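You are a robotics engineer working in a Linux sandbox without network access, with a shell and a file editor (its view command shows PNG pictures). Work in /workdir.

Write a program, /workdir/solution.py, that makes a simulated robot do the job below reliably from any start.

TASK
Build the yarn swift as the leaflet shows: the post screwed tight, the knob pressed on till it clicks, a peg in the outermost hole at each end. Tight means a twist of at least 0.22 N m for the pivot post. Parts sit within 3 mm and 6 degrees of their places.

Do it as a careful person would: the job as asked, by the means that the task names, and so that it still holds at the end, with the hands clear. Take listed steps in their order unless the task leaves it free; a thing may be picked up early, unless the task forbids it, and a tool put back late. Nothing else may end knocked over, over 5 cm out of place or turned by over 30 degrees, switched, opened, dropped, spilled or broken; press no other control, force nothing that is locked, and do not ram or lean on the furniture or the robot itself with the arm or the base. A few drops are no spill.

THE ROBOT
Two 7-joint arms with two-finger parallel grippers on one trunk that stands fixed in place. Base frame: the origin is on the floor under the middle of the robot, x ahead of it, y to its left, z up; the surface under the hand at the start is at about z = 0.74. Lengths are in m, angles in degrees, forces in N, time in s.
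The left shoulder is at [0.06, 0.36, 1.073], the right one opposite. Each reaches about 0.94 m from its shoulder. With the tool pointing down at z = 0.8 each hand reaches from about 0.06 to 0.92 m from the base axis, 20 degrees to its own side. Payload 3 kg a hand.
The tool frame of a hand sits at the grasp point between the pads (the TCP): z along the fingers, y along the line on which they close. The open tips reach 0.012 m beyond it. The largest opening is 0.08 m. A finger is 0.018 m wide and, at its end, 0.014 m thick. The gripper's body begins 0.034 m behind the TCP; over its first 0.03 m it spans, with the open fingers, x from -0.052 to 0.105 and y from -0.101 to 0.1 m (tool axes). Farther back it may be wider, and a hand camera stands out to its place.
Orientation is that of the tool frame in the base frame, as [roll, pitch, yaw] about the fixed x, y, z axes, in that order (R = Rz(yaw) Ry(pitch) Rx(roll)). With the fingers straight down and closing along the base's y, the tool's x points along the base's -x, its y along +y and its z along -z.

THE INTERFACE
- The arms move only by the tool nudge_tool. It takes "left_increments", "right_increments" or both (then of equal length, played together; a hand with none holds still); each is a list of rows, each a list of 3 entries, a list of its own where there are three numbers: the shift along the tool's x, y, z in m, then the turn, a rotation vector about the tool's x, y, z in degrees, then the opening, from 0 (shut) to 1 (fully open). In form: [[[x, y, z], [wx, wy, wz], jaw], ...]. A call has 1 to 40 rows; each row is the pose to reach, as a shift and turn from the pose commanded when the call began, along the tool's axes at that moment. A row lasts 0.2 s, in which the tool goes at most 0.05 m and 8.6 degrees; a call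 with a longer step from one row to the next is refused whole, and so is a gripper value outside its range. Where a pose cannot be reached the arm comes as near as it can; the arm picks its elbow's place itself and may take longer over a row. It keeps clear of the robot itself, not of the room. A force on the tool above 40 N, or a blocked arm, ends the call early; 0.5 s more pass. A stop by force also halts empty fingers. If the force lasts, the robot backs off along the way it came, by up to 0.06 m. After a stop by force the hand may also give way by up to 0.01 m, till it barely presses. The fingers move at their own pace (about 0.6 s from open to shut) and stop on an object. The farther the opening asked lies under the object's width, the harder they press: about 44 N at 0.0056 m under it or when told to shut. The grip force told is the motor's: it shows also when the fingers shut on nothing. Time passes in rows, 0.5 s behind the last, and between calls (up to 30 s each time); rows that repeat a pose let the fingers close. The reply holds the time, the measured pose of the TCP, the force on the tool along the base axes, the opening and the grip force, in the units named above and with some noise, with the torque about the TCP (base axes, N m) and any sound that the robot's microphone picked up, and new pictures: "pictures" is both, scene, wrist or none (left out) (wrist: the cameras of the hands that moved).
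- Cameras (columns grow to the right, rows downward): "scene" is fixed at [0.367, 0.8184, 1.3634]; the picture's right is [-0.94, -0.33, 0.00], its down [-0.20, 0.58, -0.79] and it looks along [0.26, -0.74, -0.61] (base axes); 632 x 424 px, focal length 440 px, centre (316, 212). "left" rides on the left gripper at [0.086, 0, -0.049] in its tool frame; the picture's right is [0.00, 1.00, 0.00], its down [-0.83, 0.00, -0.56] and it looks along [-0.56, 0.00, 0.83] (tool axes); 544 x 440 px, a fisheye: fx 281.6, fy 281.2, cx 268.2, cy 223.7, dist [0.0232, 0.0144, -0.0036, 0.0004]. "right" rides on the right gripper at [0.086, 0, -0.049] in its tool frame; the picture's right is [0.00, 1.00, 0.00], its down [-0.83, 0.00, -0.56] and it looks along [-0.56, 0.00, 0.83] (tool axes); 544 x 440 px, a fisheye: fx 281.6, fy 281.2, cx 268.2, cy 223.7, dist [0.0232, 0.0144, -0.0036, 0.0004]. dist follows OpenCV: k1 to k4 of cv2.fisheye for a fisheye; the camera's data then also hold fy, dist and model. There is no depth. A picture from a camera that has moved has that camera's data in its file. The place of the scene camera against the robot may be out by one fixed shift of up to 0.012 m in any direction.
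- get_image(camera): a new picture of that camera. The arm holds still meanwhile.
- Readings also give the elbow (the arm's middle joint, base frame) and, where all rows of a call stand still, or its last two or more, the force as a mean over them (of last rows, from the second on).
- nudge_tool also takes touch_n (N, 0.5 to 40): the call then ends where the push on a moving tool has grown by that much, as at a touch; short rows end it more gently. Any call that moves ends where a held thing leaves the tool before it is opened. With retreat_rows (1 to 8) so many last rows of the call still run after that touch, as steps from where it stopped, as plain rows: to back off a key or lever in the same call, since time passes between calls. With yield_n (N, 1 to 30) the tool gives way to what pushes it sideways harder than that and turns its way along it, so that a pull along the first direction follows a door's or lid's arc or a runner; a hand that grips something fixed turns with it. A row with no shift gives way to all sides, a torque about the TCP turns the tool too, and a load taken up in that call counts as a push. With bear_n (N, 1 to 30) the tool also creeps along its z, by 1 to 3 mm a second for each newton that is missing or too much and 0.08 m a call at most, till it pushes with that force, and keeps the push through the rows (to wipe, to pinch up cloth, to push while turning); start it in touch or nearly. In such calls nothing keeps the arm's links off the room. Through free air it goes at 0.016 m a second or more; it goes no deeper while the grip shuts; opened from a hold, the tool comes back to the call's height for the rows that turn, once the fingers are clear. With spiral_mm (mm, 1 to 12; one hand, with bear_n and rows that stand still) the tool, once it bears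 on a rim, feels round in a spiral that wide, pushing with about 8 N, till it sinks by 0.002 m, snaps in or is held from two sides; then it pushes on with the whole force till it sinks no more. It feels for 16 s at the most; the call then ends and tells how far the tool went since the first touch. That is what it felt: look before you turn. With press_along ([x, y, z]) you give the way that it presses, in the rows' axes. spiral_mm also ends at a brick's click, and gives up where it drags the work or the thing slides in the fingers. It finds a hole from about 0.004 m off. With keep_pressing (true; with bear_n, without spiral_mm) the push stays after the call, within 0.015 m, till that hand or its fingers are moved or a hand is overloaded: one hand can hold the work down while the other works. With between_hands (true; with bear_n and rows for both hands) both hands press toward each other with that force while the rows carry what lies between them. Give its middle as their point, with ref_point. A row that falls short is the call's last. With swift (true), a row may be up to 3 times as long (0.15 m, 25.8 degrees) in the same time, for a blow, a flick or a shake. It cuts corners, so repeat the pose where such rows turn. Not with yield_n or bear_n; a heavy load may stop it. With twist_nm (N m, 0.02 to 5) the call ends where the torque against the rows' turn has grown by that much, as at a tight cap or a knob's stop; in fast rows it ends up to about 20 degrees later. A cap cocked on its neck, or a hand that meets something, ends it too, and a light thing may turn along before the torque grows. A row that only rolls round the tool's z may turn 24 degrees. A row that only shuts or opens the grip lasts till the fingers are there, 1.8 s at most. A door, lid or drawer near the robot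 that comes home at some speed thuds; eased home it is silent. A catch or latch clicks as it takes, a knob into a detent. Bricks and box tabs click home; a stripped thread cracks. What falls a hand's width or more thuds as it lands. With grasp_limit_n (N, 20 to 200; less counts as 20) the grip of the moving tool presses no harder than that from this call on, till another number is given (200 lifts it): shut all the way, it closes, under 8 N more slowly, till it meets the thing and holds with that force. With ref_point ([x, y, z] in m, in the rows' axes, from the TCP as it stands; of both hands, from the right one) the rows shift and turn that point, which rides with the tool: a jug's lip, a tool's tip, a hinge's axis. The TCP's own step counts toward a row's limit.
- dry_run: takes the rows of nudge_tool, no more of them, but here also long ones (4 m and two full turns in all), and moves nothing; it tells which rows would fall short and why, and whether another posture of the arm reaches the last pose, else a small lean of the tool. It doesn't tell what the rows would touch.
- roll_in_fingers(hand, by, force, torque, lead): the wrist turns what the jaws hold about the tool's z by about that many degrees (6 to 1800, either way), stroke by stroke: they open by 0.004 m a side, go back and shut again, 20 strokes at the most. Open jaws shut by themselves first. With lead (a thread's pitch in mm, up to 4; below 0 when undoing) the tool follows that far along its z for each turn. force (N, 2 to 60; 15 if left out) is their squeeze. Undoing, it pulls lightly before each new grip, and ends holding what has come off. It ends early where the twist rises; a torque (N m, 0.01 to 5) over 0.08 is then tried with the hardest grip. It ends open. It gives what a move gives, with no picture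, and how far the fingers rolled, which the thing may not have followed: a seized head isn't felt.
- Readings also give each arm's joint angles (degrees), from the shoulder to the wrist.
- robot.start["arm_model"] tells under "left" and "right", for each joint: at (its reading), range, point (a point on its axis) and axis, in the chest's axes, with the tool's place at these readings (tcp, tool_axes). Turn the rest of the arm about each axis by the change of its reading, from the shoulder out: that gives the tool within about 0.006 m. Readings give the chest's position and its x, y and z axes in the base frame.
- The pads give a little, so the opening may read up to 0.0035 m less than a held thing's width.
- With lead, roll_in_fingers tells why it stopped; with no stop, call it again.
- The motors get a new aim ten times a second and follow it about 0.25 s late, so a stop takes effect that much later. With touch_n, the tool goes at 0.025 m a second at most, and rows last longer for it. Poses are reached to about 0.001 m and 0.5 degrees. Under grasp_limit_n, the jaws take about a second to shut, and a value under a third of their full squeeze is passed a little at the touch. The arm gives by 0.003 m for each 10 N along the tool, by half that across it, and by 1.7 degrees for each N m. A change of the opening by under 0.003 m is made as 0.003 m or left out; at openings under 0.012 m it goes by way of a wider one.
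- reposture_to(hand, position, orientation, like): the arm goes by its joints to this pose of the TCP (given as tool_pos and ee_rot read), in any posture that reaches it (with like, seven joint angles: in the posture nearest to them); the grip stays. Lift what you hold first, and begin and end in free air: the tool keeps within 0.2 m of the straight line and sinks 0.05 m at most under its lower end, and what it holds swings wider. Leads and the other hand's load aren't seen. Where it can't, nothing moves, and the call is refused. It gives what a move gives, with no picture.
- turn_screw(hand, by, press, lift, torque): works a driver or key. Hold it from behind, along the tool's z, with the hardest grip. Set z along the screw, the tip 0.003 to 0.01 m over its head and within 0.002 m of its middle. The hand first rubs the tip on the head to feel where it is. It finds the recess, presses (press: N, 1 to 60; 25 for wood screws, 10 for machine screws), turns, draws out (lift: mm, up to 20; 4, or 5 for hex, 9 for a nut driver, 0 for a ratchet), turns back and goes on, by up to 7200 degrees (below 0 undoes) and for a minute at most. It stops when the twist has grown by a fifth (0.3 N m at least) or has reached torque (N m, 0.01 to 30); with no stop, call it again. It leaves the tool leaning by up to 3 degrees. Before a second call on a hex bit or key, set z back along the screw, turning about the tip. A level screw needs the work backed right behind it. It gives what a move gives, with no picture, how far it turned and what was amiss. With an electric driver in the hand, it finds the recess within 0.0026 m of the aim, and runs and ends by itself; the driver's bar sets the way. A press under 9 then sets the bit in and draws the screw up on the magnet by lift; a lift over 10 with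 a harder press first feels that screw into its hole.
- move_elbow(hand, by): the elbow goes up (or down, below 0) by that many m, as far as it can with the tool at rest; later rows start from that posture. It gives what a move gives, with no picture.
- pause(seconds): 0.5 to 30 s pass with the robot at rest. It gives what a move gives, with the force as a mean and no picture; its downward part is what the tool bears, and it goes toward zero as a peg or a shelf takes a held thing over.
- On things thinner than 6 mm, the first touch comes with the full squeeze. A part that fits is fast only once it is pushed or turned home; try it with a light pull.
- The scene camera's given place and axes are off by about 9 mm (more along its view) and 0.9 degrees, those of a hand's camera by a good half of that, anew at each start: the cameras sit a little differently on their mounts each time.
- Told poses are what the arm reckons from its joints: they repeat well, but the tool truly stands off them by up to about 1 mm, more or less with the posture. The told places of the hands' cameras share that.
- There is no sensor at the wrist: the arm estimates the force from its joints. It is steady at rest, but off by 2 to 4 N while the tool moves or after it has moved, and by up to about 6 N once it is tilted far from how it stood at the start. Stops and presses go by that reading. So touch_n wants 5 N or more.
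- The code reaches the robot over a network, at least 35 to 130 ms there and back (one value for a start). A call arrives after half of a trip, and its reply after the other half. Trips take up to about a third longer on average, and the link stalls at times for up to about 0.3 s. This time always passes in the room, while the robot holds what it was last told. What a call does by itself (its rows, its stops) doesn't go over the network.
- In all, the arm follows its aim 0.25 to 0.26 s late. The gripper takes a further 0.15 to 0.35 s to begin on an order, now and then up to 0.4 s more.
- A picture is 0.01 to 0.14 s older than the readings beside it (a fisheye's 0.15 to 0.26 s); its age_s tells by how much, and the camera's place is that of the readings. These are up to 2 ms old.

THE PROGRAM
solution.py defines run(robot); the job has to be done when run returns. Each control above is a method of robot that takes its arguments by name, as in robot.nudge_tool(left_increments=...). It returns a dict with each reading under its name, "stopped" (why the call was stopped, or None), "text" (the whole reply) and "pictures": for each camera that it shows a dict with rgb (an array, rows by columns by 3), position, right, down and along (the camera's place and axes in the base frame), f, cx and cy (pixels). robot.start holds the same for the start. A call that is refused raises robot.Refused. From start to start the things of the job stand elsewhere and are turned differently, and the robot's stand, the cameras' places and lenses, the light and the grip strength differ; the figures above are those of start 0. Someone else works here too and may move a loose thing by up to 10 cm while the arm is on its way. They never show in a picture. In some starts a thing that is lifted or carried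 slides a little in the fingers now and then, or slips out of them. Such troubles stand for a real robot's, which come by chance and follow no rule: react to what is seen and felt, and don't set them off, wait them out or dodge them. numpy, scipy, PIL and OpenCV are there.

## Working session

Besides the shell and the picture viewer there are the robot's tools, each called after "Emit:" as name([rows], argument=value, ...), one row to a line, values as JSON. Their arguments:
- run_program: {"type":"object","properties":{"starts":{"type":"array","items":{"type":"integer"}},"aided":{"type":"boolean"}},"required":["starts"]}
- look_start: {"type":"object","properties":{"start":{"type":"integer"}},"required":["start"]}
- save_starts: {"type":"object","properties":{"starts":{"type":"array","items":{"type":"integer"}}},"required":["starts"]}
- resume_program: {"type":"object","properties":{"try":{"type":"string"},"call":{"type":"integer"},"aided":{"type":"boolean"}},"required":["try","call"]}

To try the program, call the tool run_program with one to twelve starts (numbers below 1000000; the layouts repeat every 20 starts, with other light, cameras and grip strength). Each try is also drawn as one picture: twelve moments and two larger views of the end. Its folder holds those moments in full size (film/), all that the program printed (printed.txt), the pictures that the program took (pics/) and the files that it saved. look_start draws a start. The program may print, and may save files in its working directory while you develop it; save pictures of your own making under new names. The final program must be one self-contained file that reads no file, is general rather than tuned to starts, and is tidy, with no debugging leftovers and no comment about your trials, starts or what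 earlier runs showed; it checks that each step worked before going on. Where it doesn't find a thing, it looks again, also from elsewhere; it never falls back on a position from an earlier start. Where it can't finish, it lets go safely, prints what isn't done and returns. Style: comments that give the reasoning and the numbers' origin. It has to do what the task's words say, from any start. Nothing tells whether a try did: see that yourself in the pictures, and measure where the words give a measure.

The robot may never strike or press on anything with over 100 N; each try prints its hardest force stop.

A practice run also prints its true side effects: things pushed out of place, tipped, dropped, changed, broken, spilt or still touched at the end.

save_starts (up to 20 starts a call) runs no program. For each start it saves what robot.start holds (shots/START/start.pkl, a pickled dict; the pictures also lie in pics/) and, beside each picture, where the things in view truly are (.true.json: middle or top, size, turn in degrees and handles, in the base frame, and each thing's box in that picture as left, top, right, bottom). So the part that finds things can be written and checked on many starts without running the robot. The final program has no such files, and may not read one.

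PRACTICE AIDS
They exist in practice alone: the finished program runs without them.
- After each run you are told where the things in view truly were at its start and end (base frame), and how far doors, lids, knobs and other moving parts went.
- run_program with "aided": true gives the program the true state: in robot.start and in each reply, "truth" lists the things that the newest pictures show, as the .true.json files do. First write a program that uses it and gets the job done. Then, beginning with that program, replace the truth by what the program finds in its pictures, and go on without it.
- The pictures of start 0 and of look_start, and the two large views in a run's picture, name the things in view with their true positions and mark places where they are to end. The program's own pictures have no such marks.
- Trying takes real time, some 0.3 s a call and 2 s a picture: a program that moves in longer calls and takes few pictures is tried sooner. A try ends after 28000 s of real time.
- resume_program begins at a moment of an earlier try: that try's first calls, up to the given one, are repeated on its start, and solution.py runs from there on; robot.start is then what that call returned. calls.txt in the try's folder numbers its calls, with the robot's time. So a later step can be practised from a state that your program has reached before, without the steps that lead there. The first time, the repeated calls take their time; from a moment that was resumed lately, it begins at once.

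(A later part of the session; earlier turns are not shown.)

```bash
cd /workdir && cat dev/p3_fit.py dev/p4_find.py
```

```text
# ----------------------------------------------------------------------------- pictures


class Camera:
    """What is learnt about a hand camera: how it sits off its stated place, and its colour cast."""

    def __init__(self):
        self.mount, self.tint, self.calibrated = Pose(), None, False


class View:
    """One picture of a hand camera, white-balanced on the table."""

    def __init__(self, picture, camera, tool, opening):
        self.camera = camera
        axes = np.column_stack([picture["right"], picture["down"], picture["along"]])
        self.told = Pose(picture["position"], Rotation.from_matrix(axes).as_matrix())
        self.focal, self.centre = np.array([picture["f"], picture["fy"]]), np.array([picture["cx"], picture["cy"]])
        self.dist = picture["dist"]
        rgb = picture["rgb"].astype(np.float32)
        h, w = rgb.shape[:2]
        self.open = np.zeros((h, w), np.uint8)       # 1 where neither the lens's rim nor the hand blocks the view
        cv2.circle(self.open, (w // 2, h // 2), int(0.555 * w), 1, -1)
        grow = (0.5 if camera.calibrated else 7) * MM
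        palm = boxes_mm(*[(-22, 22, y, y + 25, -70, -34) for y in range(-100, 100, 25)])      # in pieces, as the lens bends it
        for low, high in finger_boxes(opening) + palm:
            outline = cv2.convexHull(self.project(tool(box_skin(low - grow, high + grow, 10 * MM))).astype(np.int32))
            cv2.fillConvexPoly(self.open, outline, 0)
        cv2.rectangle(self.open, (0, 0), (w - 1, h - 1), 0, 8)
        if camera.tint is None:       # the first picture shows mostly the grey table and the white leaflet
            lit = rgb[(self.open > 0) & (rgb.min(2) > 40) & (rgb.max(2) < 250)]
            camera.tint = np.median(lit / lit[:, 1:2], axis=0)
        self.rgb = cv2.convertScaleAbs(rgb / camera.tint)
        grey = (self.open > 0) & (self.rgb.min(2) > np.maximum(50, 0.8 * self.rgb.max(2)))
        self.table_level = np.float32(np.median(self.rgb[grey, 1]) if grey.any() else 140)

    @property
    def pose(self):
        return self.told @ self.camera.mount

    def pixels(self, local):
        """Pixel positions of points given in the camera's frame (OpenCV's fisheye model)."""
        r = np.linalg.norm(local[..., :2], axis=-1, keepdims=True) + 1e-12
        t = np.arctan2(r, local[..., 2:])
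        (k1, k2, k3, k4), t2 = self.dist, t * t
        return local[..., :2] / r * t * (1 + t2 * (k1 + t2 * (k2 + t2 * (k3 + t2 * k4)))) * self.focal + self.centre

    def project(self, points):
        return self.pixels(self.pose.inverse()(points))

    def shows(self, points):
        return sample(self.open, self.project(points)) > 0

    def match(self, colour):
        """How well each pixel has that colour, from 0 to 255."""
        r, g, b = np.log((cv2.GaussianBlur(np.float32(self.rgb), (0, 0), 0.8) + 2) / (self.table_level + 2)).transpose(2, 0, 1)
        off = sum(((value - middle) / spread) ** 2 for value, middle, spread in zip((r - g, g - b, g), *colour))
        return np.uint8(255 * self.open / (1 + off**3))


def sample(image, uv):
    rows = np.ascontiguousarray(uv.reshape(len(uv), -1, 2), np.float32)
    return cv2.remap(image, rows, None, cv2.INTER_LINEAR).reshape(uv.shape[:-1] + image.shape[2:])


# ----------------------------------------------------------------------------- fitting shapes to edges

SEEN, CLEAR, SURE = 0.5, 0.75, 0.9      # shares of an outline found: chance gives about 0.3, a right fit 0.7 and more


def warmth(rgb):
    """All parts are brown, tan, brass or red; the table is grey and the trays are blue."""
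    return (rgb[..., 0] - rgb[..., 2]) / (rgb.sum(-1) + 30.0)


def yellowness(rgb):
    """Positive for the pale wood and the brass, negative for the dark wood and the knob."""
    return np.log(rgb + 4) @ (-1, 2, -1)


class Part:
    def __init__(self, shape, pose=None, name=""):
        self.shape, self.pose, self.name = shape, pose, name
        self.handled = False   # once it has been lifted it may have been dropped, and lie any way up
        self.home = None       # where it stood when it was first lifted
        self.support = 0.0     # share of its visible outline that the last fit found in the pictures
        self.detail = 0.0      # the same for all edges near its middle, where the bars differ from each other

    def at(self, pose):
        """A stand-in with which that pose can be tried."""
        twin = copy(self)
        twin.pose = pose
        return twin


def hidden(points, eye, parts):
    """Which points have one of the parts between them and the eye."""
    depths = np.concatenate([np.arange(2, 20, 2), np.arange(20, 220, 5)]) * MM
    gap = np.linalg.norm(eye - points, axis=1)[:, None]
    trail = points[:, None] + unit(eye - points)[:, None] * np.minimum(depths, gap)[..., None]
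    blocked = np.zeros(len(points), bool)
    for part in parts:
        ends = part.pose.inverse()(trail[:, [0, -1]])
        near = np.all((ends.max(1) > part.shape.bounds[0]) & (ends.min(1) < part.shape.bounds[1]), axis=1)
        if near.any():
            blocked[near] |= part.shape.holds(part.pose.inverse()(trail[near]), -0.3 * MM).any(1)
    return blocked


def visible_edges(part, view, others):
    """The part's edge samples that the view should show: points, tangents, outward directions (own frame), kinds."""
    eye = view.pose.p
    edges = part.shape.edges(part.pose.inverse()(eye))
    world = part.pose(edges[0])
    keep = view.shows(world)
    plain = keep & (edges[3] != BORE)       # bores are not cut out of the solids
    keep[plain] = ~hidden(world[plain], eye, [part])
    keep[keep] = ~hidden(world[keep], eye, [other for other in others if other is not part])
    return [column[keep] for column in edges]


def find_edges(part, view, edges, reach):
    """Looks across each edge sample, `reach` pixels either way. Gives the found pixel, the normal and a weight."""
    points, tangents, outward, kinds = edges
    uv = view.project(part.pose(points))
    along = unit(view.project(part.pose(points + 0.2 * MM * tangents)) - uv + 1e-9)
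    normal = along[:, ::-1] * [1, -1]
    normal *= np.where(np.sum(normal * (view.project(part.pose(points + 0.2 * MM * outward)) - uv), 1) < 0, -1, 1)[:, None]
    s = np.arange(-reach - 2.5, reach + 2.6, 0.5)
    line = uv[:, None] + s[None, :, None] * normal[:, None]
    colour = sum(sample(view.rgb, line + k * along[:, None]) / 3 for k in (-1.2, 0, 1.2))
    inner, outer, s = colour[:, :-10], colour[:, 10:], s[5:-5]       # 2.5 px inside and outside of each candidate
    step = colour[:, 7:-3] - colour[:, 3:-7]
    strength = np.linalg.norm(step, axis=2)
    sign = -1 if part.shape.colour is BLUE else 1
    warm_in, warm_out = sign * warmth(inner), sign * warmth(outer)
    fall = warm_in - warm_out
    (red, yellow, _), _ = part.shape.colour
    hue_in, hue_out = (np.sign(yellow - red) * yellowness(side) for side in (inner, outer))
    # An outline has the part's colour on its inner side; a bore is darker than its rim or shows the table; steel is grey.
    belief = np.select([kinds[:, None] == k for k in (OUTLINE, CREASE, BORE)],
                       [np.clip(np.minimum(warm_in / 0.05, 1.2 + hue_in / 0.1), 0.05, 1)
                        * np.clip(0.5 + np.maximum(fall / 0.15, (hue_in - hue_out - 0.1) / 0.3), 0.15, 1),
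                        np.clip(np.minimum(warm_in, warm_out) / 0.06, 0, 1) * np.clip(1 - np.abs(fall) / 0.12, 0, 1),
                        np.clip(warm_in / 0.05, 0.1, 1) * ((step.sum(2) < 0) | (fall > 0.05))],
                       np.clip(1.5 - np.abs(warm_in) / 0.1, 0.1, 1))
    if part.shape in BARS:       # seen at a flat angle, the varnish may shine white
        belief = np.maximum(belief, 0.4 * (np.abs(unit(part.pose.inverse()(view.pose.p) - points)[:, 2:]) < 0.45))
    peak = np.zeros_like(strength, bool)
    peak[:, 1:-1] = (strength[:, 1:-1] >= strength[:, :-2]) & (strength[:, 1:-1] > strength[:, 2:])
    score = peak * belief * np.sqrt(strength) * np.exp(-0.5 * (s / (1.2 * reach)) ** 2)
    rows, best = np.arange(len(uv)), np.clip(score.argmax(1), 1, len(s) - 2)
    before, here, after = (strength[rows, best + k] for k in (-1, 0, 1))
    offset = s[best] + 0.5 * np.clip(0.5 * (before - after) / np.minimum(before - 2 * here + after, -1e-6), -1, 1)
    weight = (score[rows, best] > 0) * belief[rows, best] * np.clip((here - 5) / 20, 0, 1)    # 5 grey levels is grain
    return uv + offset[:, None] * normal, normal, weight * np.where(kinds == CREASE, 0.3, 1.0)


def small_move(by):
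    """The pose of six numbers: mm along and degrees about the axes."""
    return Pose(by[:3] * MM, turn(by[3:]))


def fit(parts, views, slack, others=(), reaches=(12, 8, 5, 3, 2.5), frame=None, camera=None):
    """Moves the parts till their edges lie on those in the views (Gauss-Newton with Cauchy weights).

    `slack` is how far they may be from their present poses (sigmas in mm and degrees). Each part moves by itself
    along the base axes or, with `frame`, all as one about that frame. With `camera`, its mount is fitted as well.
    Gives the share of their outlines that was found."""
    bodies = len(parts) if frame is None else 1
    slack = np.concatenate([np.tile(slack, bodies), [5, 5, 5, 0.6, 0.6, 0.6] if camera else []])   # the mount's stated scatter
    moved = np.zeros(len(slack))
    scene = list(parts) + [other for other in others if other not in parts]
    for reach in reaches:
        pairs = []
        for i, part in enumerate(parts):
            for view in views:
                edges = visible_edges(part, view, scene)
                if len(edges[0]):
                    pairs.append((i, view, edges, *find_edges(part, view, edges, reach)))
        for _ in range(3):
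            frames = [frame or Pose(part.pose.p) for part in parts]
            normal_matrix, gradient = np.diag(1 / slack**2), -moved / slack**2
            found, expected = np.zeros((2, len(parts), 2))
            for i, view, edges, target, normal, weight in pairs:
                lens, world = view.pose, parts[i].pose(edges[0])
                local = lens.inverse()(world)
                uv = view.pixels(local)
                miss = np.sum((target - uv) * normal, 1)
                slope = np.column_stack([np.sum((view.pixels(local + 1e-5 * d) - uv) * normal, 1) / 1e-5 for d in (X, Y, Z)])
                in_frame = slope @ lens.R.T @ frames[i].R
                jacobian = np.zeros((len(uv), len(slack) // 6, 6))
                jacobian[:, i % bodies] = np.hstack([in_frame * MM, np.radians(np.cross(frames[i].inverse()(world), in_frame))])
                if view.camera is camera:
                    jacobian[:, -1] = -np.hstack([slope * MM, np.radians(np.cross(local, slope))])
                jacobian = jacobian.reshape(len(uv), -1)
                w = 0.5 * weight / (1 + (miss / (0.3 * reach)) ** 2)
                normal_matrix += jacobian.T @ (jacobian * w[:, None])
                gradient += jacobian.T @ (w * miss)
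                groups = np.array([edges[3] == OUTLINE, np.abs(edges[0][:, 0]) < 21 * MM])
                found[i] += np.sum(groups & (weight > 0.15) & (np.abs(miss) < 1.5), axis=1)
                expected[i] += groups.sum(1)
            delta = np.linalg.solve(normal_matrix, gradient)
            moved += delta
            steps = [small_move(six) for six in delta.reshape(-1, 6)]
            for i, part in enumerate(parts):
                part.pose = frames[i] @ steps[i % bodies] @ frames[i].inverse() @ part.pose
                part.support, part.detail = found[i] / np.maximum(expected[i], 15)
            if camera:
                camera.mount = camera.mount @ steps[-1]
    return found[:, 0].sum() / max(expected[:, 0].sum(), 15)


def best_fit(parts, moves, views, slack, others, **options):
    """Fits from each of the first guesses, given as moves of the parts, and keeps the best if it counts as seen."""
    before, best = [part.pose for part in parts], (0, None)
    for move in moves:
        for part, pose in zip(parts, before):
            part.pose = move @ pose
        support = fit(parts, views, slack, others, **options)
        merit = support + max(part.detail for part in parts) / 2
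        if support > SEEN and merit > best[0] + 0.02:
            best = merit, [(part.pose, part.support, part.detail) for part in parts]
        if merit > 1.5 * SURE:
            break
    for part, state in zip(parts, best[1] or [(pose, 0.0, 0.0) for pose in before]):
        part.pose, part.support, part.detail = state
    return best[1] is not None


# ----------------------------------------------------------------------------- searching the table

TABLE_Z = 0.74
CELL, LAYER = 3 * MM, 8 * MM
TABLE_GRID = grid(np.arange(0.15, 1.2, CELL), np.arange(-0.8, 0.85, CELL), [0.0])[:, :, 0]     # all that the arms can reach
HALF_TURN, FULL_TURN = range(-90, 90, 3), range(-180, 180, 10)
LOOSE = (6, 6, 6, 10, 10, 10)          # slack of a part that is known only from the search
UPRIGHT = (6, 6, 6, 0.2, 0.2, 4)       # of one that stands on something level
STANDING = (6, 6, 1, 0.2, 0.2, 4)      # and of one that stands on the table itself


def attitudes(heights, yaws=(0,), pitch=0):
    """Ways to lie: heights of the shape's frame over the table in mm, and its axes."""
    return [Pose((TABLE_Z + height * MM) * Z, turn(yaw * Z) @ turn(pitch * Y)) for height in heights for yaw in yaws]


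# How each thing is laid out, on the table or a tray; and how else it may lie once it has been moved or dropped.
LAID_OUT = {STUD_BAR: attitudes([27], HALF_TURN), LOWER_ARM: attitudes([18, 31], HALF_TURN),
            POST: attitudes([3]), COLLAR: attitudes([3]), KNOB: attitudes([3]), PEG: attitudes([7]),
            ARM_TRAY: attitudes([0], HALF_TURN), PEG_TRAY: attitudes([0], HALF_TURN)}
FALLEN = {STUD_BAR: attitudes([45], HALF_TURN), LOWER_ARM: attitudes([47, 103], HALF_TURN),
          POST: attitudes([25]) + attitudes([19], FULL_TURN, 90), COLLAR: attitudes([23, 73]) + attitudes([18], FULL_TURN[:18], 90),
          KNOB: attitudes([23, 107]) + attitudes([15], FULL_TURN[::2], 90), PEG: attitudes([87]) + attitudes([11, 22], FULL_TURN, 90)}
for table in LAID_OUT, FALLEN:
    table[CROSS_FOOT], table[UPPER_ARM] = table[STUD_BAR], table[LOWER_ARM]


class Search:
    """Cuts the space over the table into layers. A cell belongs to a thing if every view has the thing's colour there."""

    def __init__(self, views):
        self.views, self.open, self.known = views, [view.open.copy() for view in views], []
        self.matches, self.layers = {}, {}
        # The floor has the colour of the parts, so only the table counts: the hull of the large grey or blue patches.
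        z = TABLE_Z + LAYER / 2
        patches = cv2.erode(np.uint8(self.layer(GREY, z) + self.layer(BLUE, z) > 0.4), np.ones((9, 9)))
        outlines = [outline for outline in cv2.findContours(patches, cv2.RETR_EXTERNAL, cv2.CHAIN_APPROX_SIMPLE)[0]
                    if cv2.contourArea(outline) > (0.07 / CELL) ** 2]
        if not outlines:
            raise Setback("the table does not show")
        self.table = cv2.dilate(cv2.fillConvexPoly(0 * patches, cv2.convexHull(np.concatenate(outlines)), 1), np.ones((9, 9)))

    def layer(self, colour, z):
        if colour not in self.matches:
            self.matches[colour] = [view.match(colour) for view in self.views]
        if (colour, z) not in self.layers:
            shown, agreed = np.zeros((2, *TABLE_GRID.shape[:2]), np.float32)
            for view, mask, match in zip(self.views, self.open, self.matches[colour]):
                coarse = np.float32(view.project(TABLE_GRID[2::5, 2::5] + z * Z))      # every fifth cell is enough to project
                uv = cv2.resize(coarse, shown.shape[::-1])
                shown += sample(mask, uv)
                agreed += sample(mask * match, uv)
            self.layers[colour, z] = (agreed / 255 / (shown + 0.3)) ** 3      # one view alone counts for less
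        return self.layers[colour, z]

    def know(self, part):
        """Blanks a part, or a tray's wooden fittings, out of the views, so that it is not taken for another."""
        self.known.append(part)
        self.layers.clear()
        skin = part.pose(part.shape.fittings if part.shape.colour is BLUE else part.shape.skin)
        for view, mask in zip(self.views, self.open):
            radii = 5 * MM * view.focal[0] / np.linalg.norm(skin - view.pose.p, axis=1)
            for uv, radius in zip(np.clip(view.project(skin), -999, 1999).round().astype(int).tolist(), radii):
                cv2.circle(mask, uv, int(radius), 0, -1)

    def candidates(self, shape, ways, count):
        """The best (score, pose) for those attitudes: the shape is full of its colour and a band round it is not."""
        best, which = np.zeros(self.table.shape, np.float32), np.zeros(self.table.shape, int)
        for i, attitude in enumerate(ways):
            skin = attitude(shape.skin)
            spans = [np.arange(-n, n + 1) * CELL for n in (np.abs(skin[:, :2]).max(0) / CELL + 6).astype(int)]
            heights = TABLE_Z + (np.arange(26) + 0.5) * LAYER
            heights = heights[(heights > skin[:, 2].min()) & (heights < skin[:, 2].max())]
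            total, area = 0, 0
            for z in heights[::1 + len(heights) // 6]:
                inside = binary_fill_holes(shape.holds(attitude.inverse()(grid(*spans, [z])[:, :, 0]))).astype(np.float32)
                band = cv2.dilate(inside, np.ones((9, 9))) - cv2.dilate(inside, np.ones((3, 3)))
                template = inside - band * inside.sum() / max(band.sum(), 1)
                total = total + cv2.filter2D(self.layer(shape.colour, z), -1, template, borderType=cv2.BORDER_CONSTANT)
                area += inside.sum()
            score = total / max(area, 1) * (1 if shape is LEAFLET_FOOT else self.table)
            which[score > best] = i
            best = np.maximum(best, score)
        found = []
        for _ in range(count):
            at = np.unravel_index(best.argmax(), best.shape)
            pose = ways[which[at]].shifted(TABLE_GRID[at])
            found.append((best[at], pose))
            best[shape.holds(pose.inverse()(TABLE_GRID + pose(shape.skin.mean(0)) * Z), 10 * MM)] = 0
        return [(score, pose) for score, pose in found if score > 0.08]

    def find(self, thing):
        """The likeliest pose of a thing that is not yet known, or None."""
        shape = thing.shape
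        if not self.views[0].camera.calibrated:        # edges cannot be matched yet
            return next((pose for _, pose in self.candidates(shape, LAID_OUT[shape], 1)), None)
        best = 0.15, None       # score times support: look-alikes stay under 0.13, real parts mostly pass 0.3
        for ways in filter(None, (LAID_OUT[shape], FALLEN.get(shape))):
            for score, pose in self.candidates(shape, ways, 3):
                trial = thing.at(pose)
                if (score > best[0] and settle(trial, self.views, self.known) and score * trial.support > best[0]
                        and not any(other.shape.holds(other.pose.inverse()(trial.pose(shape.skin.mean(0))), 2 * MM)
                                    for other in self.known if other.shape in (shape, ARM_TRAY, PEG_TRAY))):
                    best = score * trial.support, trial.pose
            if best[1] and not thing.handled:
                break
        return best[1]

    def tell_apart(self, a, b):
        """Two bars of one size differ only at the notch: gives each the place where that fits better."""
        straight, crossed = (a.at(a.pose), b.at(b.pose)), (a.at(b.pose), b.at(a.pose))
        for part in straight + crossed:
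            settle(part, self.views, [other for other in self.known if other not in (a, b)])
        a.pose, b.pose = (part.pose for part in max(straight, crossed, key=lambda pair: pair[0].detail + pair[1].detail))


def roll_of(pose):
    return np.degrees(np.arctan2(pose.R[2, 1], pose.R[2, 2]))


def settle(part, views, others):
    """Fits a loose thing whose pose is known only roughly. Tells whether it was seen."""
    pose, attempt = part.pose, partial(best_fit, [part], views=views, others=others, reaches=(12, 10, 8, 5, 3, 2.5))
    if part.shape.colour is BLUE:
        return attempt([Pose()], slack=STANDING)
    if part.shape in BARS:      # a bar may lean on a tray's rim along its whole length
        rolls = (0, 180, 90, -90, 22, -22, 158, -158) if part.handled else (0, 22, -22)
        return attempt([Pose().turned(turn((roll - roll_of(pose)) * pose.R[:, 0]), pose(-10 * MM * Z)) for roll in rolls], slack=LOOSE)
    if part.shape is not PEG and pose.R[2, 2] > 0.8:       # a squat part's tilt is hard to see, so upright is tried first
        if attempt([Pose().turned(swing(pose.R[:, 2], Z), pose.p)], slack=UPRIGHT) and part.support > CLEAR:
            return True
        part.pose = pose
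    middle = pose(part.shape.profiles[0][0][-1] / 2 * Z)       # of the coloured body, which the search may have end for end
    return attempt([Pose()] + [Pose().turned(turn(180 * pose.R[:, 0]), middle)] * bool(pose.R[2, 2] < 0.8), slack=LOOSE)
```

```bash
cd /workdir && cat dev/mk.sh dev/trace.py dev/inject.py dev/state.py dev/t24.py dev/runlib.py dev/show.py dev/sub.py dev/t19.py
```

```text
#!/bin/sh
# mk.sh [final | extra.py]
cd /workdir && cat dev/p[0-9]_*.py > solution.py
[ "$1" = final ] || cat dev/trace.py $1 >> solution.py
python -c "import runpy;runpy.run_path('solution.py')" && rm -f trace.txt && wc -l solution.py


# ---- dev tracing (not part of the final program)
import pickle, time, traceback, inspect as _insp
np.set_printoptions(precision=1, suppress=True, linewidth=200)
_tf = open('trace.txt', 'w'); _S = dict(t=0, calls=0, views=[], fits=[], truth=None)
_NAMES = {id(v): k for k, v in list(globals().items()) if isinstance(v, Shape)}
def _tr(*a): print(f"[{_S['calls']} t{_S['t']:.0f} c{time.process_time():.0f}]", *a, file=_tf, flush=True)
def _ps(p): return f"{p.p*1000} y{heading(p.R[:,0]):.1f} up{np.degrees(p.R[:2,2])}" if p else 'None'
_print = print
def print(*a, **k):
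    _print(*a, **k) if k else (_print(f"[{_S['calls']}]", *a), _tr('PRINT', *a))
class _Robot:
    def __init__(s, r): s.r = r; s.start = r.start; s.Refused = r.Refused
    def __getattr__(s, n):
        def call(**k):
            rep = getattr(s.r, n)(**k); _S['calls'] += 1; _S['t'] = rep.get('t') or _S['t']
            if n == 'get_image': _S['truth'] = rep.get('truth'); _S['pic'] = rep['pictures'][k['camera']]
            else:
                extra = [l for l in rep['text'].split('\n') if not l.startswith(('left_', 'right_', 'chest', 't:', 'left joints', 'right joints'))]
                if extra or rep['stopped']: _tr(n, extra, rep['stopped'])
            return rep
        return call
_view = Arm.view
def view(self):
    v = _view(self); v.id = len(_S['views']); p = dict(_S['pic']); p['rgb'] = cv2.imencode('.jpg', p['rgb'], [1, 97, cv2.IMWRITE_JPEG_SAMPLING_FACTOR, cv2.IMWRITE_JPEG_SAMPLING_FACTOR_444])[1]
    _S['views'].append(dict(cam=self.side, pic=p, truth=_S['truth'], tool=(self.pose.p, self.pose.R), opening=self.opening, call=_S['calls']))
    return v
Arm.view = view
_best_fit, _fit = best_fit, fit
def _log(parts, views, res):
    who = [f.function for f in _insp.stack()[2:5]]
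    if 'find' in who or 'tell_apart' in who or 'still_there' in who or who[0] == 'best_fit': return
    _S['fits'].append(dict(who=who, views=[v.id for v in views], parts=[(_NAMES[id(p.shape)], p.pose.p, p.pose.R) for p in parts]))
    _tr(f"fit#{len(_S['fits'])-1}", '<'.join(who[:2]), [v.id for v in views][-3:], res if isinstance(res, bool) else round(res, 2), _NAMES[id(parts[0].shape)], _ps(parts[0].pose), ' '.join(f'{p.support:.2f}' for p in parts))
def best_fit(parts, moves, views, *a, **k):
    r = _best_fit(parts, moves, views, *a, **k); _log(parts, views, r); return r
def fit(parts, views, *a, **k):
    r = _fit(parts, views, *a, **k); _log(parts, views, r); return r
def _after(cls, name, say):
    f = getattr(cls, name)
    def g(self, *a, **k):
        r = f(self, *a, **k); _tr(name, say(self, r, *a)); return r
    setattr(cls, name, g)
_after(Bench, 'choose_grip', lambda s, r, part, *a: f"{part.name} cost {r[0]:.1f} " + (f"{r[1].side} {_ps(r[2].pose)} use {r[2].use}" if r[1] else ''))
_after(Bench, 'grasp', lambda s, r, arm, part, *a: f"{part.name} at {_ps(arm.pose)} opening {arm.opening*1000:.1f} grip {_ps(arm.grip)} j {arm.joints}")
_after(Bench, 'reach_down', lambda s, r, arm, tool: f"err {(arm.pose.p-tool.p)*1000}")
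_after(Bench, 'check_grip', lambda s, r, arm, *a: f"opening {arm.opening*1000:.1f} grip {_ps(arm.grip)}")
_after(Bench, 'sink', lambda s, r, arm, tool: f"short {r*1000:.1f} lag {arm.lag*1000:.1f} err {(arm.pose.p-tool.p)[:2]*1000} {_ps(arm.pose)} j {arm.joints} F {arm.force}")
_after(Builder, 'wrench', lambda s, r, arm, *a: f'{r} {_ps(arm.pose)} j {arm.joints} wind {np.array(_S.pop("w"))*10}')
_tp = Builder.turn_post
def _turn_post(s, arm, sweep, rows):
    _tp(s, arm, sweep, rows)
    if sweep < 10: _S.setdefault('w', []).append(arm.wind_up)
Builder.turn_post = _turn_post
_after(Builder, 'post_rise', lambda s, r, *a: f"{r*1000:.2f}")
_after(Builder, 'sits', lambda s, r, part, seat, *a: f"{part.name} {r} goal {_ps(s.place(part.shape, seat))}")
_after(Builder, 'identify', lambda s, r, *a: ''.join(f"\n     {_NAMES[id(t.shape)]} {_ps(t.pose)}" for t in s.things))
_after(Bench, 'hop', lambda s, r, arm, *a: f"{arm.side} {arm.pose.p*1000} j {arm.joints}")
_after(Builder, 'calibrate', lambda s, r, *a: [(a.camera.mount.p*1000, turn_vector(a.camera.mount.R)) for a in s.arms])
_init = Builder.__init__
def _new(self, robot): _init(self, robot); _S['b'] = self
Builder.__init__ = _new
import os; _tr(os.getcwd())
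_run = run
def run(robot):
    try: _run(_Robot(robot))
    except Exception: _tr(traceback.format_exc()); raise
    finally:
        b = _S['b']
        pickle.dump(dict(views=_S['views'], fits=_S['fits'], cams={a.side: (a.camera.mount.p, a.camera.mount.R, a.camera.tint) for a in b.arms}), open('log.pkl', 'wb'))

# ---- dev: drop parts on purpose, once each, to practise the recovery
_rng = np.random.default_rng(); _pick = Bench.pick; _todo = {POST: 1, KNOB: 1, PEG: int(_rng.integers(1, 5))}
def _pick_drop(self, part, goal):
    arm = _pick(self, part, goal)
    if part.shape in _todo:
        _todo[part.shape] -= 1
        if _todo[part.shape] == 0:
            arm.move(arm.aim.at_height(max(.895, arm.aim.p[2] + .02)))
            arm.move(arm.aim.turned(turn({POST: 22, KNOB: 35, PEG: 12}[part.shape] * level(_rng.uniform(0, 360))), arm.aim.p))
            _tr('INJECT', part.name, _ps(part.pose)); arm.held = None; arm.jaws(.06)
            raise Setback('dropped on purpose')
    return arm
Bench.pick = _pick_drop
# rebuild a Builder from the k-th 'identify' block of a run's trace
exec(open('/workdir/dev/runlib.py').read())
import re
class R0: start=pickle.load(open('/workdir/shots/0/start.pkl','rb'))
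def parse(s):
    n=[float(x) for x in re.findall(r'-?\d+\.\d*',s)]
    if not n: return None
    u=np.radians(n[4:6]); z=np.array([*u,np.sqrt(max(0,1-u@u))]); 
    if z[2]>.5: y=unit(np.cross(z,level(n[3])))
    else: y=unit(np.cross(z,Z))
    return Pose(np.array(n[:3])*MM,np.column_stack([np.cross(y,unit(z)),y,unit(z)]))
def builder(run,k):
    r=Run(run); L=open(r.d+'/trace.txt').read().split('\n'); i=[i for i,l in enumerate(L) if '] identify' in l][k]; call=int(L[i][1:].split()[0])
    b=Builder(R0)
    for t,l in zip(b.things,L[i+1:]): t.pose=parse(l)
    for a in b.arms: a.camera=r.C[a.side]; a.aim=a.pose=a.rest
    V=[r.view(j) for j in [j for j,v in enumerate(r.L['views']) if v['call']<=call][-8:]]
    b.table=cv2.distanceTransform(Search(V).table, cv2.DIST_L2, 5) * CELL
    b.centre=b.stud_bar.pose.p; b.foot_yaw=heading(b.stud_bar.pose.R[:,0]); b.arm_yaw=heading(b.lower_arm.pose.R[:,0])
    for p in [b.stud_bar,b.cross_foot,b.post,b.collar,b.lower_arm,b.upper_arm,b.knob]+b.pegs:
        for seat in PEG_SEATS if p.shape is PEG else [flat((0,0,0))] if p is b.post else [SEATS[p.shape]]:
            if p.pose and np.linalg.norm(b.place(p.shape,seat).p-p.pose.p)<.002: b.built[p]=seat
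    b.screwing=3*(b.post in b.built)
    return r,b,V
def try_grip(b,p):
    t0=time.time(); goal=b.place(p.shape,SEATS.get(p.shape) or [s for s in PEG_SEATS if s not in b.built.values()][0]); c,arm,g=b.choose_grip(p,goal)
    return f"{p.name} {p.pose.p*1000} {p.pose.R[:,2]} cost {c:.1f} "+(f"{arm.side} use {g.use} at {g.pose.p*1000} dir {(p.pose@g.pose).R[:,2]}" if g else '')+f" {time.time()-t0:.0f}s"
exec(open('/workdir/dev/state.py').read())
for s,k in (65,3),(66,3),(66,4),(67,3),(67,4),(68,3),(75,3),(64,-1),(64,-2):
    r,b,V=builder(f'027_start{s}',k); p=b.post if s!=64 else [p for p in b.pegs if p not in b.built][0]; p.handled=True; p.pose=None
    b.identify(V,afresh=False); print(s,k,try_grip(b,p) if p.pose else 'not found',flush=True)
exec(open('/workdir/dev/env.py').read())
np.set_printoptions(precision=1)
class Run:
    def __init__(s,d):
        s.d=d=d if os.path.isdir(d) else glob.glob(f'/workdir/runs/{d}*')[0] if '_' in d else sorted(glob.glob(f'/workdir/runs/*start{d}/log.pkl'))[-1][:-8]
        s.L=L=pickle.load(open(d+'/log.pkl','rb')); s.C={}; s.fits=L['fits']
        for k,(p,R,t) in L['cams'].items():
            c=s.C[k]=Camera(); c.mount,c.tint,c.calibrated=Pose(p,R),t,True
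    def view(s,i):
        l=s.L['views'][i]; pic=dict(l['pic']); pic['rgb']=cv2.imdecode(pic['rgb'],1)
        v=View(pic,s.C[l['cam']],Pose(*l['tool']),l['opening']); v.tool=Pose(*l['tool']); v.id=i; v.opening=l['opening']
        t=l['truth']; v.truth=t['things'] if isinstance(t,dict) else t
        return v
    def parts(s,i): return [Part(globals()[n],Pose(p,R),n) for n,p,R in s.fits[i]['parts']]
def label(im,t):
    im=np.ascontiguousarray(im); cv2.putText(im,str(t),(4,16),0,.55,(255,255,255),2); return im
def save(ims,cols=3,f='/workdir/v/s.png'):
    h=max(i.shape[0] for i in ims); w=max(i.shape[1] for i in ims); cols=min(cols,len(ims))
    out=np.zeros((-(-len(ims)//cols)*h,cols*w,3),np.uint8)
    for k,i in enumerate(ims): out[k//cols*h:k//cols*h+i.shape[0],k%cols*w:k%cols*w+i.shape[1]]=i
    cv2.imwrite(f,out[...,::-1])
# show.py start:fit start:vN ...
exec(open('/workdir/dev/runlib.py').read())
ims=[]; sc=float(os.environ.get('SC',1))
for a in sys.argv[1:]:
    d,i=a.split(':'); r=Run(d)
    for i in i.split(','):
        if i[0]=='v': ims.append(label(overlay(r.view(int(i[1:])),[],sc),d+':'+i))
        else: ims.append(label(overlay(r.view(r.fits[int(i)]['views'][-1]),r.parts(int(i)),sc),d+':'+i))
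save(ims,int(os.environ.get('COLS',3)))
def sub(f,a,b,n=1):
    s=open(f).read(); assert s.count(a)>=1,(f,a); open(f,'w').write(s.replace(a,b) if n==0 else s.replace(a,b,n))
def cut(f,a,b,new):
    s=open(f).read(); i=s.index(a); j=s.index(b,i) if b else len(s); open(f,'w').write(s[:i]+new+s[j:])
G,S,F,D,A,B,J=['/workdir/dev/'+n for n in 'p1_geom.py p2_shapes.py p3_fit.py p4_find.py p5_arm.py p6_bench.py p7_job.py'.split()]
TR='/workdir/dev/trace.py'
# post angle against the bar at each post_rise / reach_post
import pickle,sys
for d in sys.argv[1:]:
    L=pickle.load(open(d+'/log.pkl','rb')); out=[]
    for f in L['fits']:
        if f['who'][0]=='track_foot' and ('post_rise' in f['who'] or 'reach_post' in f['who']) or f is L['fits'][-1]:
            t=L['views'][f['views'][-1]]['truth']; t={x['name']:x for x in (t['things'] if isinstance(t,dict) else t)}
            if 'pivot post' in t and 'studded foot bar' in t: out.append(int(t['pivot post']['yaw']-t['studded foot bar']['yaw'])%360)
    print(d[-2:],[(out[1]-o+180)%360-180 for o in out[1:]])
```

```bash
cd /workdir && cat runs/028_start69/printed.txt; grep -n "INJECT knob" runs/028_start69/trace.txt; awk '/INJECT knob/{f=1} f' runs/028_start69/trace.txt | cut -c1-220 | head -70
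```

```text
[79] standing the post on the stud: dropped on purpose
[220] putting on the collar: the fingers missed the collar
[351] putting on the knob: dropped on purpose
[388] putting on the knob: there is no room to put the knob down
[390] putting on the knob: there is no room to put the knob down
[392] putting on the knob: there is no room to put the knob down
[394] putting on the knob: there is no room to put the knob down
[396] putting on the knob: there is no room to put the knob down
[398] clearing the hands: there is no room to put the knob down
[398] Not done: putting on the knob; pressing the knob on; putting in a peg; putting in a peg; putting in a peg; putting in a peg; looking the swift over
254:[350 t724 c105] INJECT knob [ 446.4 -243.5  876.5] y1.2 up[-32.7   3.3]
[350 t724 c105] INJECT knob [ 446.4 -243.5  876.5] y1.2 up[-32.7   3.3]
[351 t725 c105] nudge_tool ['heard: thud'] None
[351 t725 c105] PRINT putting on the knob: dropped on purpose
[353 t732 c105] hop right [ 540.4 -620.4 1059.4] j [-87.6   1.   59.4 119.7  -1.2  59.9 -27.5]
[355 t740 c105] hop left [ 719.7   59.8 1059.5] j [19.5 42.5  4.5 56.2  5.7 89.4 47.5]
[358 t745 c105] hop left [ 450.   220.3 1060. ] j [ 14.  -17.2   2.3 137.5   9.1  68.8  37.2]
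[361 t750 c105] hop left [ 720.2  419.8 1058.8] j [-0.2 29.4 -8.2 77.2  7.6 85.3 15.7]
[364 t755 c105] hop left [ 459.5  560.  1060.4] j [ -8.8  -9.9 -17.  129.   -3.1  72.6   1. ]
[366 t757 c105] hop left [ 540.2  620.5 1059.5] j [ -9.    0.5 -19.6 119.6   0.2  60.  -28.5]
[367 t762 c105] hop right [ 718.6  -58.3 1061.1] j [  5.9  56.4  47.4  41.7 -35.8 103.9  10.4]
[369 t765 c106] hop right [ 449.4 -220.  1061.1] j [-42.8 -29.8  56.9 134.1  21.8  76.6 -25. ]
[371 t768 c106] hop right [ 719.5 -420.3 1059.9] j [-39.5  38.2  51.4  77.5 -32.2  89.6 -13.2]
[373 t770 c106] hop right [ 459.6 -559.4 1060. ] j [-77.8 -19.8  51.3 132.6   6.   67.4 -56.7]
[374 t770 c110] fit#47 track_foot<find_swift [74, 75, 76] True STUD_BAR [475.8 105.  764.1] y77.4 up[-0. -0.] 0.83 0.90 0.96 0.53
[374 t770 c110] fit#48 track_arms<find_swift [74, 75, 76] True POST [475.  104.3 764.2] y77.2 up[0.  0.2] 0.96 0.60 0.94 0.92
[374 t770 c112] identify 
     STUD_BAR [475.  104.5 763. ] y77.4 up[0. 0.]
     CROSS_FOOT [475.  104.5 763. ] y167.4 up[0. 0.]
     UPPER_ARM [475.  104.5 843. ] y167.1 up[0. 0.]
     LOWER_ARM [475.  104.5 843. ] y77.1 up[0. 0.]
     KNOB [ 469.1 -142.8  757.4] y-81.6 up[-31.6 -47.5]
     POST [475.  104.5 763. ] y77.4 up[0. 0.]
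     COLLAR [475.  104.5 813. ] y77.4 up[0. 0.]
     PEG_TRAY [ 499.9 -221.1  737.6] y14.3 up[-0.4  0.7]
     PEG [ 594.5 -269.5  746.7] y-4.4 up[0.1 0.5]
     PEG [ 583.3 -225.4  746.6] y0.8 up[0.  0.1]
     PEG [ 559.7 -139.   746.3] y-3.6 up[0.7 0.8]
     PEG [ 574.8 -179.2  746.5] y2.3 up[-1.7 -1.3]
     ARM_TRAY [449.5 392.7 738.2] y15.1 up[-0.3  0.7]
     LEAFLET [738. 118. 740.] y12.0 up[0. 0.]
[375 t781 c112] hop right [ 444.7 -128.4  894. ] j [-61.5 -54.2  91.9 140.   67.6  66.   16.3]
[377 t786 c112] hop right [ 539.2 -619.9 1060.3] j [-103.5    1.1   75.2  119.8   -1.1   60.   -27.8]
[379 t793 c113] hop right [ 469.2 -171.1  892.4] j [-72.  -18.4 100.6 144.5  24.9  37.  -79.6]
[380 t793 c113] fit#49 settle<pick [77, 78] True KNOB [ 469.  -143.3  756.5] y-82.7 up[-32.1 -47. ] 0.99
[380 t793 c114] choose_grip knob cost 9.7 right [ 0.  0. 22.] y-5.3 up[55.8 -5.2] use 2
[381 t799 c114] hop right [ 540.7 -620.5 1060.3] j [-83.3   0.9  55.1 119.5  -0.9  60.1 -27.9]
[383 t806 c114] hop right [ 457.4 -160.5  818.8] j [-89.4 -26.5 124.6 145.3  63.1  25.8 -75.4]
[384 t806 c114] fit#50 pick<_pick_drop [79] True KNOB [ 469.3 -144.2  756.6] y-83.9 up[-32.  -47.1] 0.89
[386 t812 c114] reach_down err [ 0.4  0.2 -0.1]
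[387 t813 c114] grasp knob at [ 457.4 -162.1  758.9] y-124.1 up[3.1 4.7] opening 26.2 grip [-21.2  -0.1   4.4] y-24.6 up[56.1  0.1] j [-99.1 -36.4 136.3 140.1  78.   26.  -86.8]
[388 t815 c127] PRINT putting on the knob: there is no room to put the knob down
[390 t831 c141] PRINT putting on the knob: there is no room to put the knob down
[392 t848 c154] PRINT putting on the knob: there is no room to put the knob down
[394 t864 c167] PRINT putting on the knob: there is no room to put the knob down
[396 t880 c179] PRINT putting on the knob: there is no room to put the knob down
[398 t895 c191] PRINT clearing the hands: there is no room to put the knob down
[398 t895 c191] PRINT Not done: putting on the knob; pressing the knob on; putting in a peg; putting in a peg; putting in a peg; putting in a peg; looking the swift over
```

```bash
cd /workdir && cat runs/028_start72/printed.txt; awk '/INJECT knob/{f=1} f' runs/028_start72/trace.txt | grep -v "^     " | cut -c1-240 | tail -50; python dev/t19.py runs/028_*
```

```text
[82] standing the post on the stud: dropped on purpose
[385] putting on the knob: dropped on purpose
[416] putting on the knob: the left hand did not get to its place (it fell short)
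[451] putting on the knob: there is no room to put the knob down
[453] putting on the knob: there is no room to put the knob down
[455] putting on the knob: there is no room to put the knob down
[457] putting on the knob: there is no room to put the knob down
[459] clearing the hands: there is no room to put the knob down
[459] Not done: putting on the knob; pressing the knob on; putting in a peg; putting in a peg; putting in a peg; putting in a peg; looking the swift over
[384 t818 c92] INJECT knob [ 463.8 -304.2  877. ] y0.9 up[-32.4   3.7]
[385 t820 c92] nudge_tool ['heard: thud'] None
[385 t820 c92] PRINT putting on the knob: dropped on purpose
[387 t825 c92] hop right [ 539.6 -620.4 1060.1] j [-41.9   0.3  13.4 119.9   0.   59.8 -28.6]
[388 t829 c92] hop left [ 719.9   60.4 1059.1] j [ 36.9  45.5 -27.7  54.9  27.3  93.   39.2]
[390 t832 c92] hop left [ 449.6  220.5 1060.1] j [ 53.  -21.  -34.3 137.5  -3.   68.5  47.7]
[392 t835 c92] hop left [ 720.2  419.7 1060.3] j [ 24.8  36.2 -44.2  76.4  26.1  89.1   5.7]
[394 t838 c92] hop left [ 459.7  560.3 1060.8] j [ 32.4 -17.4 -55.2 128.7 -13.8  74.1  10.2]
[396 t840 c92] hop left [ 539.9  620.  1060.1] j [ 38.2   1.  -66.8 119.7   0.8  60.  -28.8]
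[398 t847 c92] hop right [ 719.9  -60.1 1060.5] j [ 12.1  52.5  29.3  41.9 -21.4 101.3   6.4]
[401 t852 c93] hop right [ 449.8 -220.4 1059.8] j [-12.5 -17.8  30.6 134.9   7.5  72.6 -11.9]
[404 t857 c93] hop right [ 719.9 -419.9 1060. ] j [-18.3  29.6  19.7  78.4 -14.6  84.7 -22.2]
[407 t861 c93] hop right [ 460.4 -560.2 1060.5] j [-33.2 -12.1   9.7 132.3  -7.7  67.6 -45.4]
[408 t861 c96] fit#52 track_foot<find_swift [71, 72, 73] True STUD_BAR [547.7  51.4 763.7] y-73.5 up[0.1 0. ] 0.90 0.97 0.98 0.88
[408 t861 c97] fit#53 track_arms<find_swift [71, 72, 73] True POST [547.5  52.  763.6] y-73.5 up[0.1 0.1] 0.96 0.94 0.99 0.97
[408 t861 c99] identify 
[410 t874 c99] hop right [ 483.8 -304.8  892.7] j [-30.8  -0.9  37.7 149.9   7.8  32.7  56.2]
[413 t881 c99] hop right [ 487.4 -353.4  892.9] j [-29.8  -0.9  31.4 150.   -5.8  32.6 -57.8]
[414 t881 c99] fit#54 settle<pick [74, 75] True KNOB [ 499.7 -328.4  755.5] y-96.8 up[-12.5 -54.8] 1.00
[414 t881 c99] choose_grip knob cost 7.9 left [-5.   0.1  1. ] y-1.2 up[56.  -1.2] use 1
[415 t885 c99] hop right [ 540.4 -619.7 1060.2] j [-45.2   0.4  16.9 119.7  -0.4  59.9 -28.1]
[416 t892 c100] PRINT putting on the knob: the left hand did not get to its place (it fell short)
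[418 t899 c100] hop left [ 719.5   61.4 1057.8] j [ 35.1  50.7 -24.1  44.1  17.5  99.7  -6.6]
[420 t902 c100] hop left [ 449.9  220.6 1058.2] j [ 51.  -17.4 -29.  135.   -8.8  72.7   2.4]
[422 t905 c100] hop left [ 720.3  420.9 1058. ] j [ 25.5  34.3 -40.1  78.3  14.4  84.7 -38.9]
[424 t908 c100] hop left [ 459.7  559.9 1059.4] j [ 30.8 -18.9 -50.3 131.5 -23.5  71.9 -32.3]
[426 t910 c100] hop left [ 540.1  620.8 1059.4] j [ 30.9   0.8 -59.6 119.8   1.   59.8 -29.1]
[428 t917 c100] hop right [ 720.2  -60.1 1060.1] j [  5.   46.   31.1  55.6 -12.1  90.2  54.8]
[431 t922 c100] hop right [ 449.5 -219.9 1060.3] j [-15.3 -19.8  29.7 136.9  17.8  71.1  29.6]
[434 t928 c100] hop right [ 720.  -420.2 1059.9] j [-20.8  30.3  19.4  77.4  -5.2  85.   23. ]
[437 t933 c100] hop right [ 459.3 -559.4 1060.5] j [-35.9  -9.8   9.1 129.2   1.2  72.4  -2.7]
[438 t933 c105] fit#55 track_foot<find_swift [81, 82, 83] True STUD_BAR [547.2  52.1 763.5] y-73.6 up[-0.1  0. ] 0.82 0.87 0.97 0.83
[438 t933 c106] fit#56 track_arms<find_swift [81, 82, 83] True POST [546.9  52.8 763.5] y-73.5 up[ 0.1 -0.2] 0.97 0.86 0.98 0.98
[438 t933 c112] identify 
[440 t950 c112] hop right [ 483.3 -304.8  892. ] j [-27.2  -0.8  34.2 150.    7.4  32.7  56.6]
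[443 t957 c112] hop right [ 487.3 -353.   891.8] j [-27.   -0.6  28.6 149.7  -6.1  32.9 -57.5]
[444 t957 c112] fit#57 settle<pick [84, 85] True KNOB [ 499.7 -328.4  755. ] y-126.6 up[-12.1 -54.8] 1.00
[444 t957 c113] choose_grip knob cost 9.3 right [ 0.  0. 22.] y34.0 up[57.1  5.1] use 2
[446 t963 c113] hop right [ 494.8 -349.7  819. ] j [-23.2  14.6  23.8 145.1 -36.8  29.2 -44.2]
[447 t963 c113] fit#58 pick<_pick_drop [86] True KNOB [ 499.7 -328.3  755.8] y-125.8 up[-11.5 -54.9] 0.98
[449 t968 c113] reach_down err [ 0.4 -0.   0.2]
[450 t970 c113] grasp knob at [ 495.6 -349.4  760.4] y-101.8 up[ -2.4 -11.1] opening 26.4 grip [-22.   -0.    0.2] y87.9 up[57.3  0. ] j [-18.1  25.   16.5 141.3 -49.1  24.3 -34.3]
[451 t972 c125] PRINT putting on the knob: there is no room to put the knob down
[453 t986 c136] PRINT putting on the knob: there is no room to put the knob down
[455 t1001 c148] PRINT putting on the knob: there is no room to put the knob down
[457 t1016 c160] PRINT putting on the knob: there is no room to put the knob down
[459 t1031 c171] PRINT clearing the hands: there is no room to put the knob down
[459 t1031 c171] PRINT Not done: putting on the knob; pressing the knob on; putting in a peg; putting in a peg; putting in a peg; putting in a peg; looking the swift over
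60 [0, 0, 5, 5]
69 [0, 0, 5, 5]
70 [0, 0, 9, 9]
71 [0, 0, 6, 6]
72 [0, 0, 5, 5]
74 [0, 0, 5, 5]
76 [0, 0, 4, 4]
77 [0, 0, 7, 7]
78 [0, 0, 5, 5]
79 [0, 0, 5, 5]
```

```bash
cd /workdir && grep -h "wrench" runs/028_*/trace.txt | sed 's/.*wrench//' | sed 's/j \[.*\] wind/wind/' | cut -c1-200; echo; grep -h "wrench" runs/027_*/trace.txt | sed 's/.*wrench//' | sed 's/j \[.*\] wind/wind/' | cut -c1-200;  python dev/t19.py runs/027_start6[1-8] runs/025_*; grep -h "wrench" runs/025_*/trace.txt | sed 's/.*wrench//' | sed 's/j \[.*\] wind/wind/' | cut -c1-200
```

```text
 True [643.4  53.2 795.4] y-127.9 up[-24.9 -32. ] wind [3.  3.4 5.8 5.6]
 True [476.8 104.2 795.6] y-171.4 up[-40.   -6.4] wind [4.2 4.8 7. ]
 True [673.4 -10.  796. ] y125.3 up[-23.2  33.3] wind [3.7 3.1 5.5 4.5 5.6]
 True [643.9  55.  795.4] y-127.5 up[-24.9 -31.7] wind [3.  5.4 3.6 6.5]
 True [551.7  52.2 796.6] y-171.2 up[-40.   -6.3] wind [4.5 5.1 7.5]
 True [612.4  72.5 795.1] y-142.9 up[-32.2 -24.7] wind [2.5 3.5 4.6 5.2]
 True [565.6  57.4 795.2] y-170.7 up[-40.   -6.7] wind [5.3 5.7 8.1]
 True [673.4  -9.2 795.1] y-53.3 up[ 24.3 -32.5] wind [3.7 4.1 4.7 5.1]
 True [629.4  18.6 795.6] y-125.5 up[-23.7 -32.8] wind [3.9 4.4 5. ]
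 True [570.8 125.9 795.3] y-156.4 up[-37.1 -16.5] wind [5.  5.5 6. ]

 True [647.9  34.9 794.3] y-133.9 up[-28.  -29.2] wind [2.  3.4 3.8 4.9 4.2 3.4 7.7]
 True [479.5  32.3 796. ] y-170.7 up[-39.9  -6.3] wind [4.7 4.1 5.3]
61 []
62 []
63 []
64 [0, 0, 6, 6]
65 []
66 []
67 []
68 []
43 [0, 0, 6, 8, 8]
44 [0, 0, 6, 7, 7]
46 [0, 0, 8, 8, 9]
49 [0, 0, 4, 4, 5, 5]
50 [0, 0, 8, 11, 11]
51 [0, 0, 1, 3, 4, 4]
52 [0, 0, 2, 3, 3]
53 [0, 0, 2, 4, 4]
54 [0, 0, 7, 8, 8]
55 [0, 0, 3, 7, 9, 9]
56 [0, 0, 6, 9, 9]
57 [0, 0, 4, 5, 5]
 0.51 [525.6 -92.2 794.8] y-112.4 up[-15.3 -37.2] wind [2.  3.3 3.7 2.8 1.4 1.7 4.6 3.5 5.7]
 0.50 [524.2 -95.6 795.4] y-95.1 up[ -3.5 -40.3] wind [3.6 6. ]
 0.46 [650.2  35.  795.5] y-130.2 up[-26.1 -31. ] wind [4.3 4.3 4.1 6. ]
 0.67 [648.9  35.3 795.5] y-122.5 up[-21.9 -34.2] wind [7.1]
 0.61 [520.8  19.4 795.2] y-175.2 up[-40.2  -3.4] wind [3.8 4.5 3.9 6.3]
 0.48 [519.5  20.9 794.1] y-175.6 up[-40.4  -3.4] wind [2.7 2.3 2.3 4.6]
 0.55 [479.3 103.7 795.4] y-155.3 up[-36.7 -17.1] wind [3.7 5.1]
 0.31 [480.4 103.2 795.1] y-137.1 up[-29.9 -27.4] wind [4.2]
 0.51 [480.5 103.5 795.3] y-137.8 up[-29.9 -27.4] wind [4.8]
 0.45 [673.8   5.8 795.4] y-117.0 up[-18.8 -36. ] wind [4.2 3.  4.8 5.4 5.8]
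 0.59 [673.2   4.2 795.4] y-110.0 up[-13.8 -38.2] wind [4.7 7.1]
 0.31 [644.8  57.  795.8] y-122.6 up[-21.7 -34.3] wind [3.4]
 0.53 [643.8  56.7 795. ] y-122.3 up[-21.7 -34.2] wind [6.1]
 0.75 [644.3  57.1 795.8] y-122.8 up[-21.9 -34.1] wind [7.5]
 0.53 [553.   55.1 796.6] y-167.9 up[-39.4  -8.8] wind [6.]
 0.57 [551.8  54.3 795.7] y-152.8 up[-35.8 -18.6] wind [5.7]
 0.41 [478.8  32.6 795.9] y-167.3 up[-39.5  -8.9] wind [5.3]
 0.65 [479.8  33.  795. ] y-167.8 up[-39.7  -8.8] wind [6.1]
 0.53 [612.8  71.8 795.1] y-144.8 up[-33.1 -23.1] wind [2.5 4.2 4.7 6. ]
 0.63 [611.7  71.6 795.4] y-137.7 up[-29.9 -27.5] wind [6.4]
 0.24 [550.    9.5 796. ] y-77.2 up[  8.9 -39.5] wind [3.7]
 0.47 [550.4   9.3 795.4] y-65.2 up[ 17.1 -36.9] wind [3.9 4.5]
 0.57 [550.3   9.1 794.6] y-67.6 up[ 15.6 -37.7] wind [3.9 3.4 5.7]
 0.44 [564.   56.7 795.7] y-172.2 up[-40.1  -5.2] wind [1.8 2.6 5. ]
 0.45 [564.1  56.5 794.6] y-162.7 up[-38.5 -12.5] wind [3.8 4.8 2.8 4.8 5.6]
 0.46 [670.7 -11.7 794.5] y-50.2 up[ 26.1 -30.8] wind [3.4 5.1]
 0.65 [670.6 -11.6 794.9] y-47.8 up[ 27.3 -29.8] wind [6.5]
```

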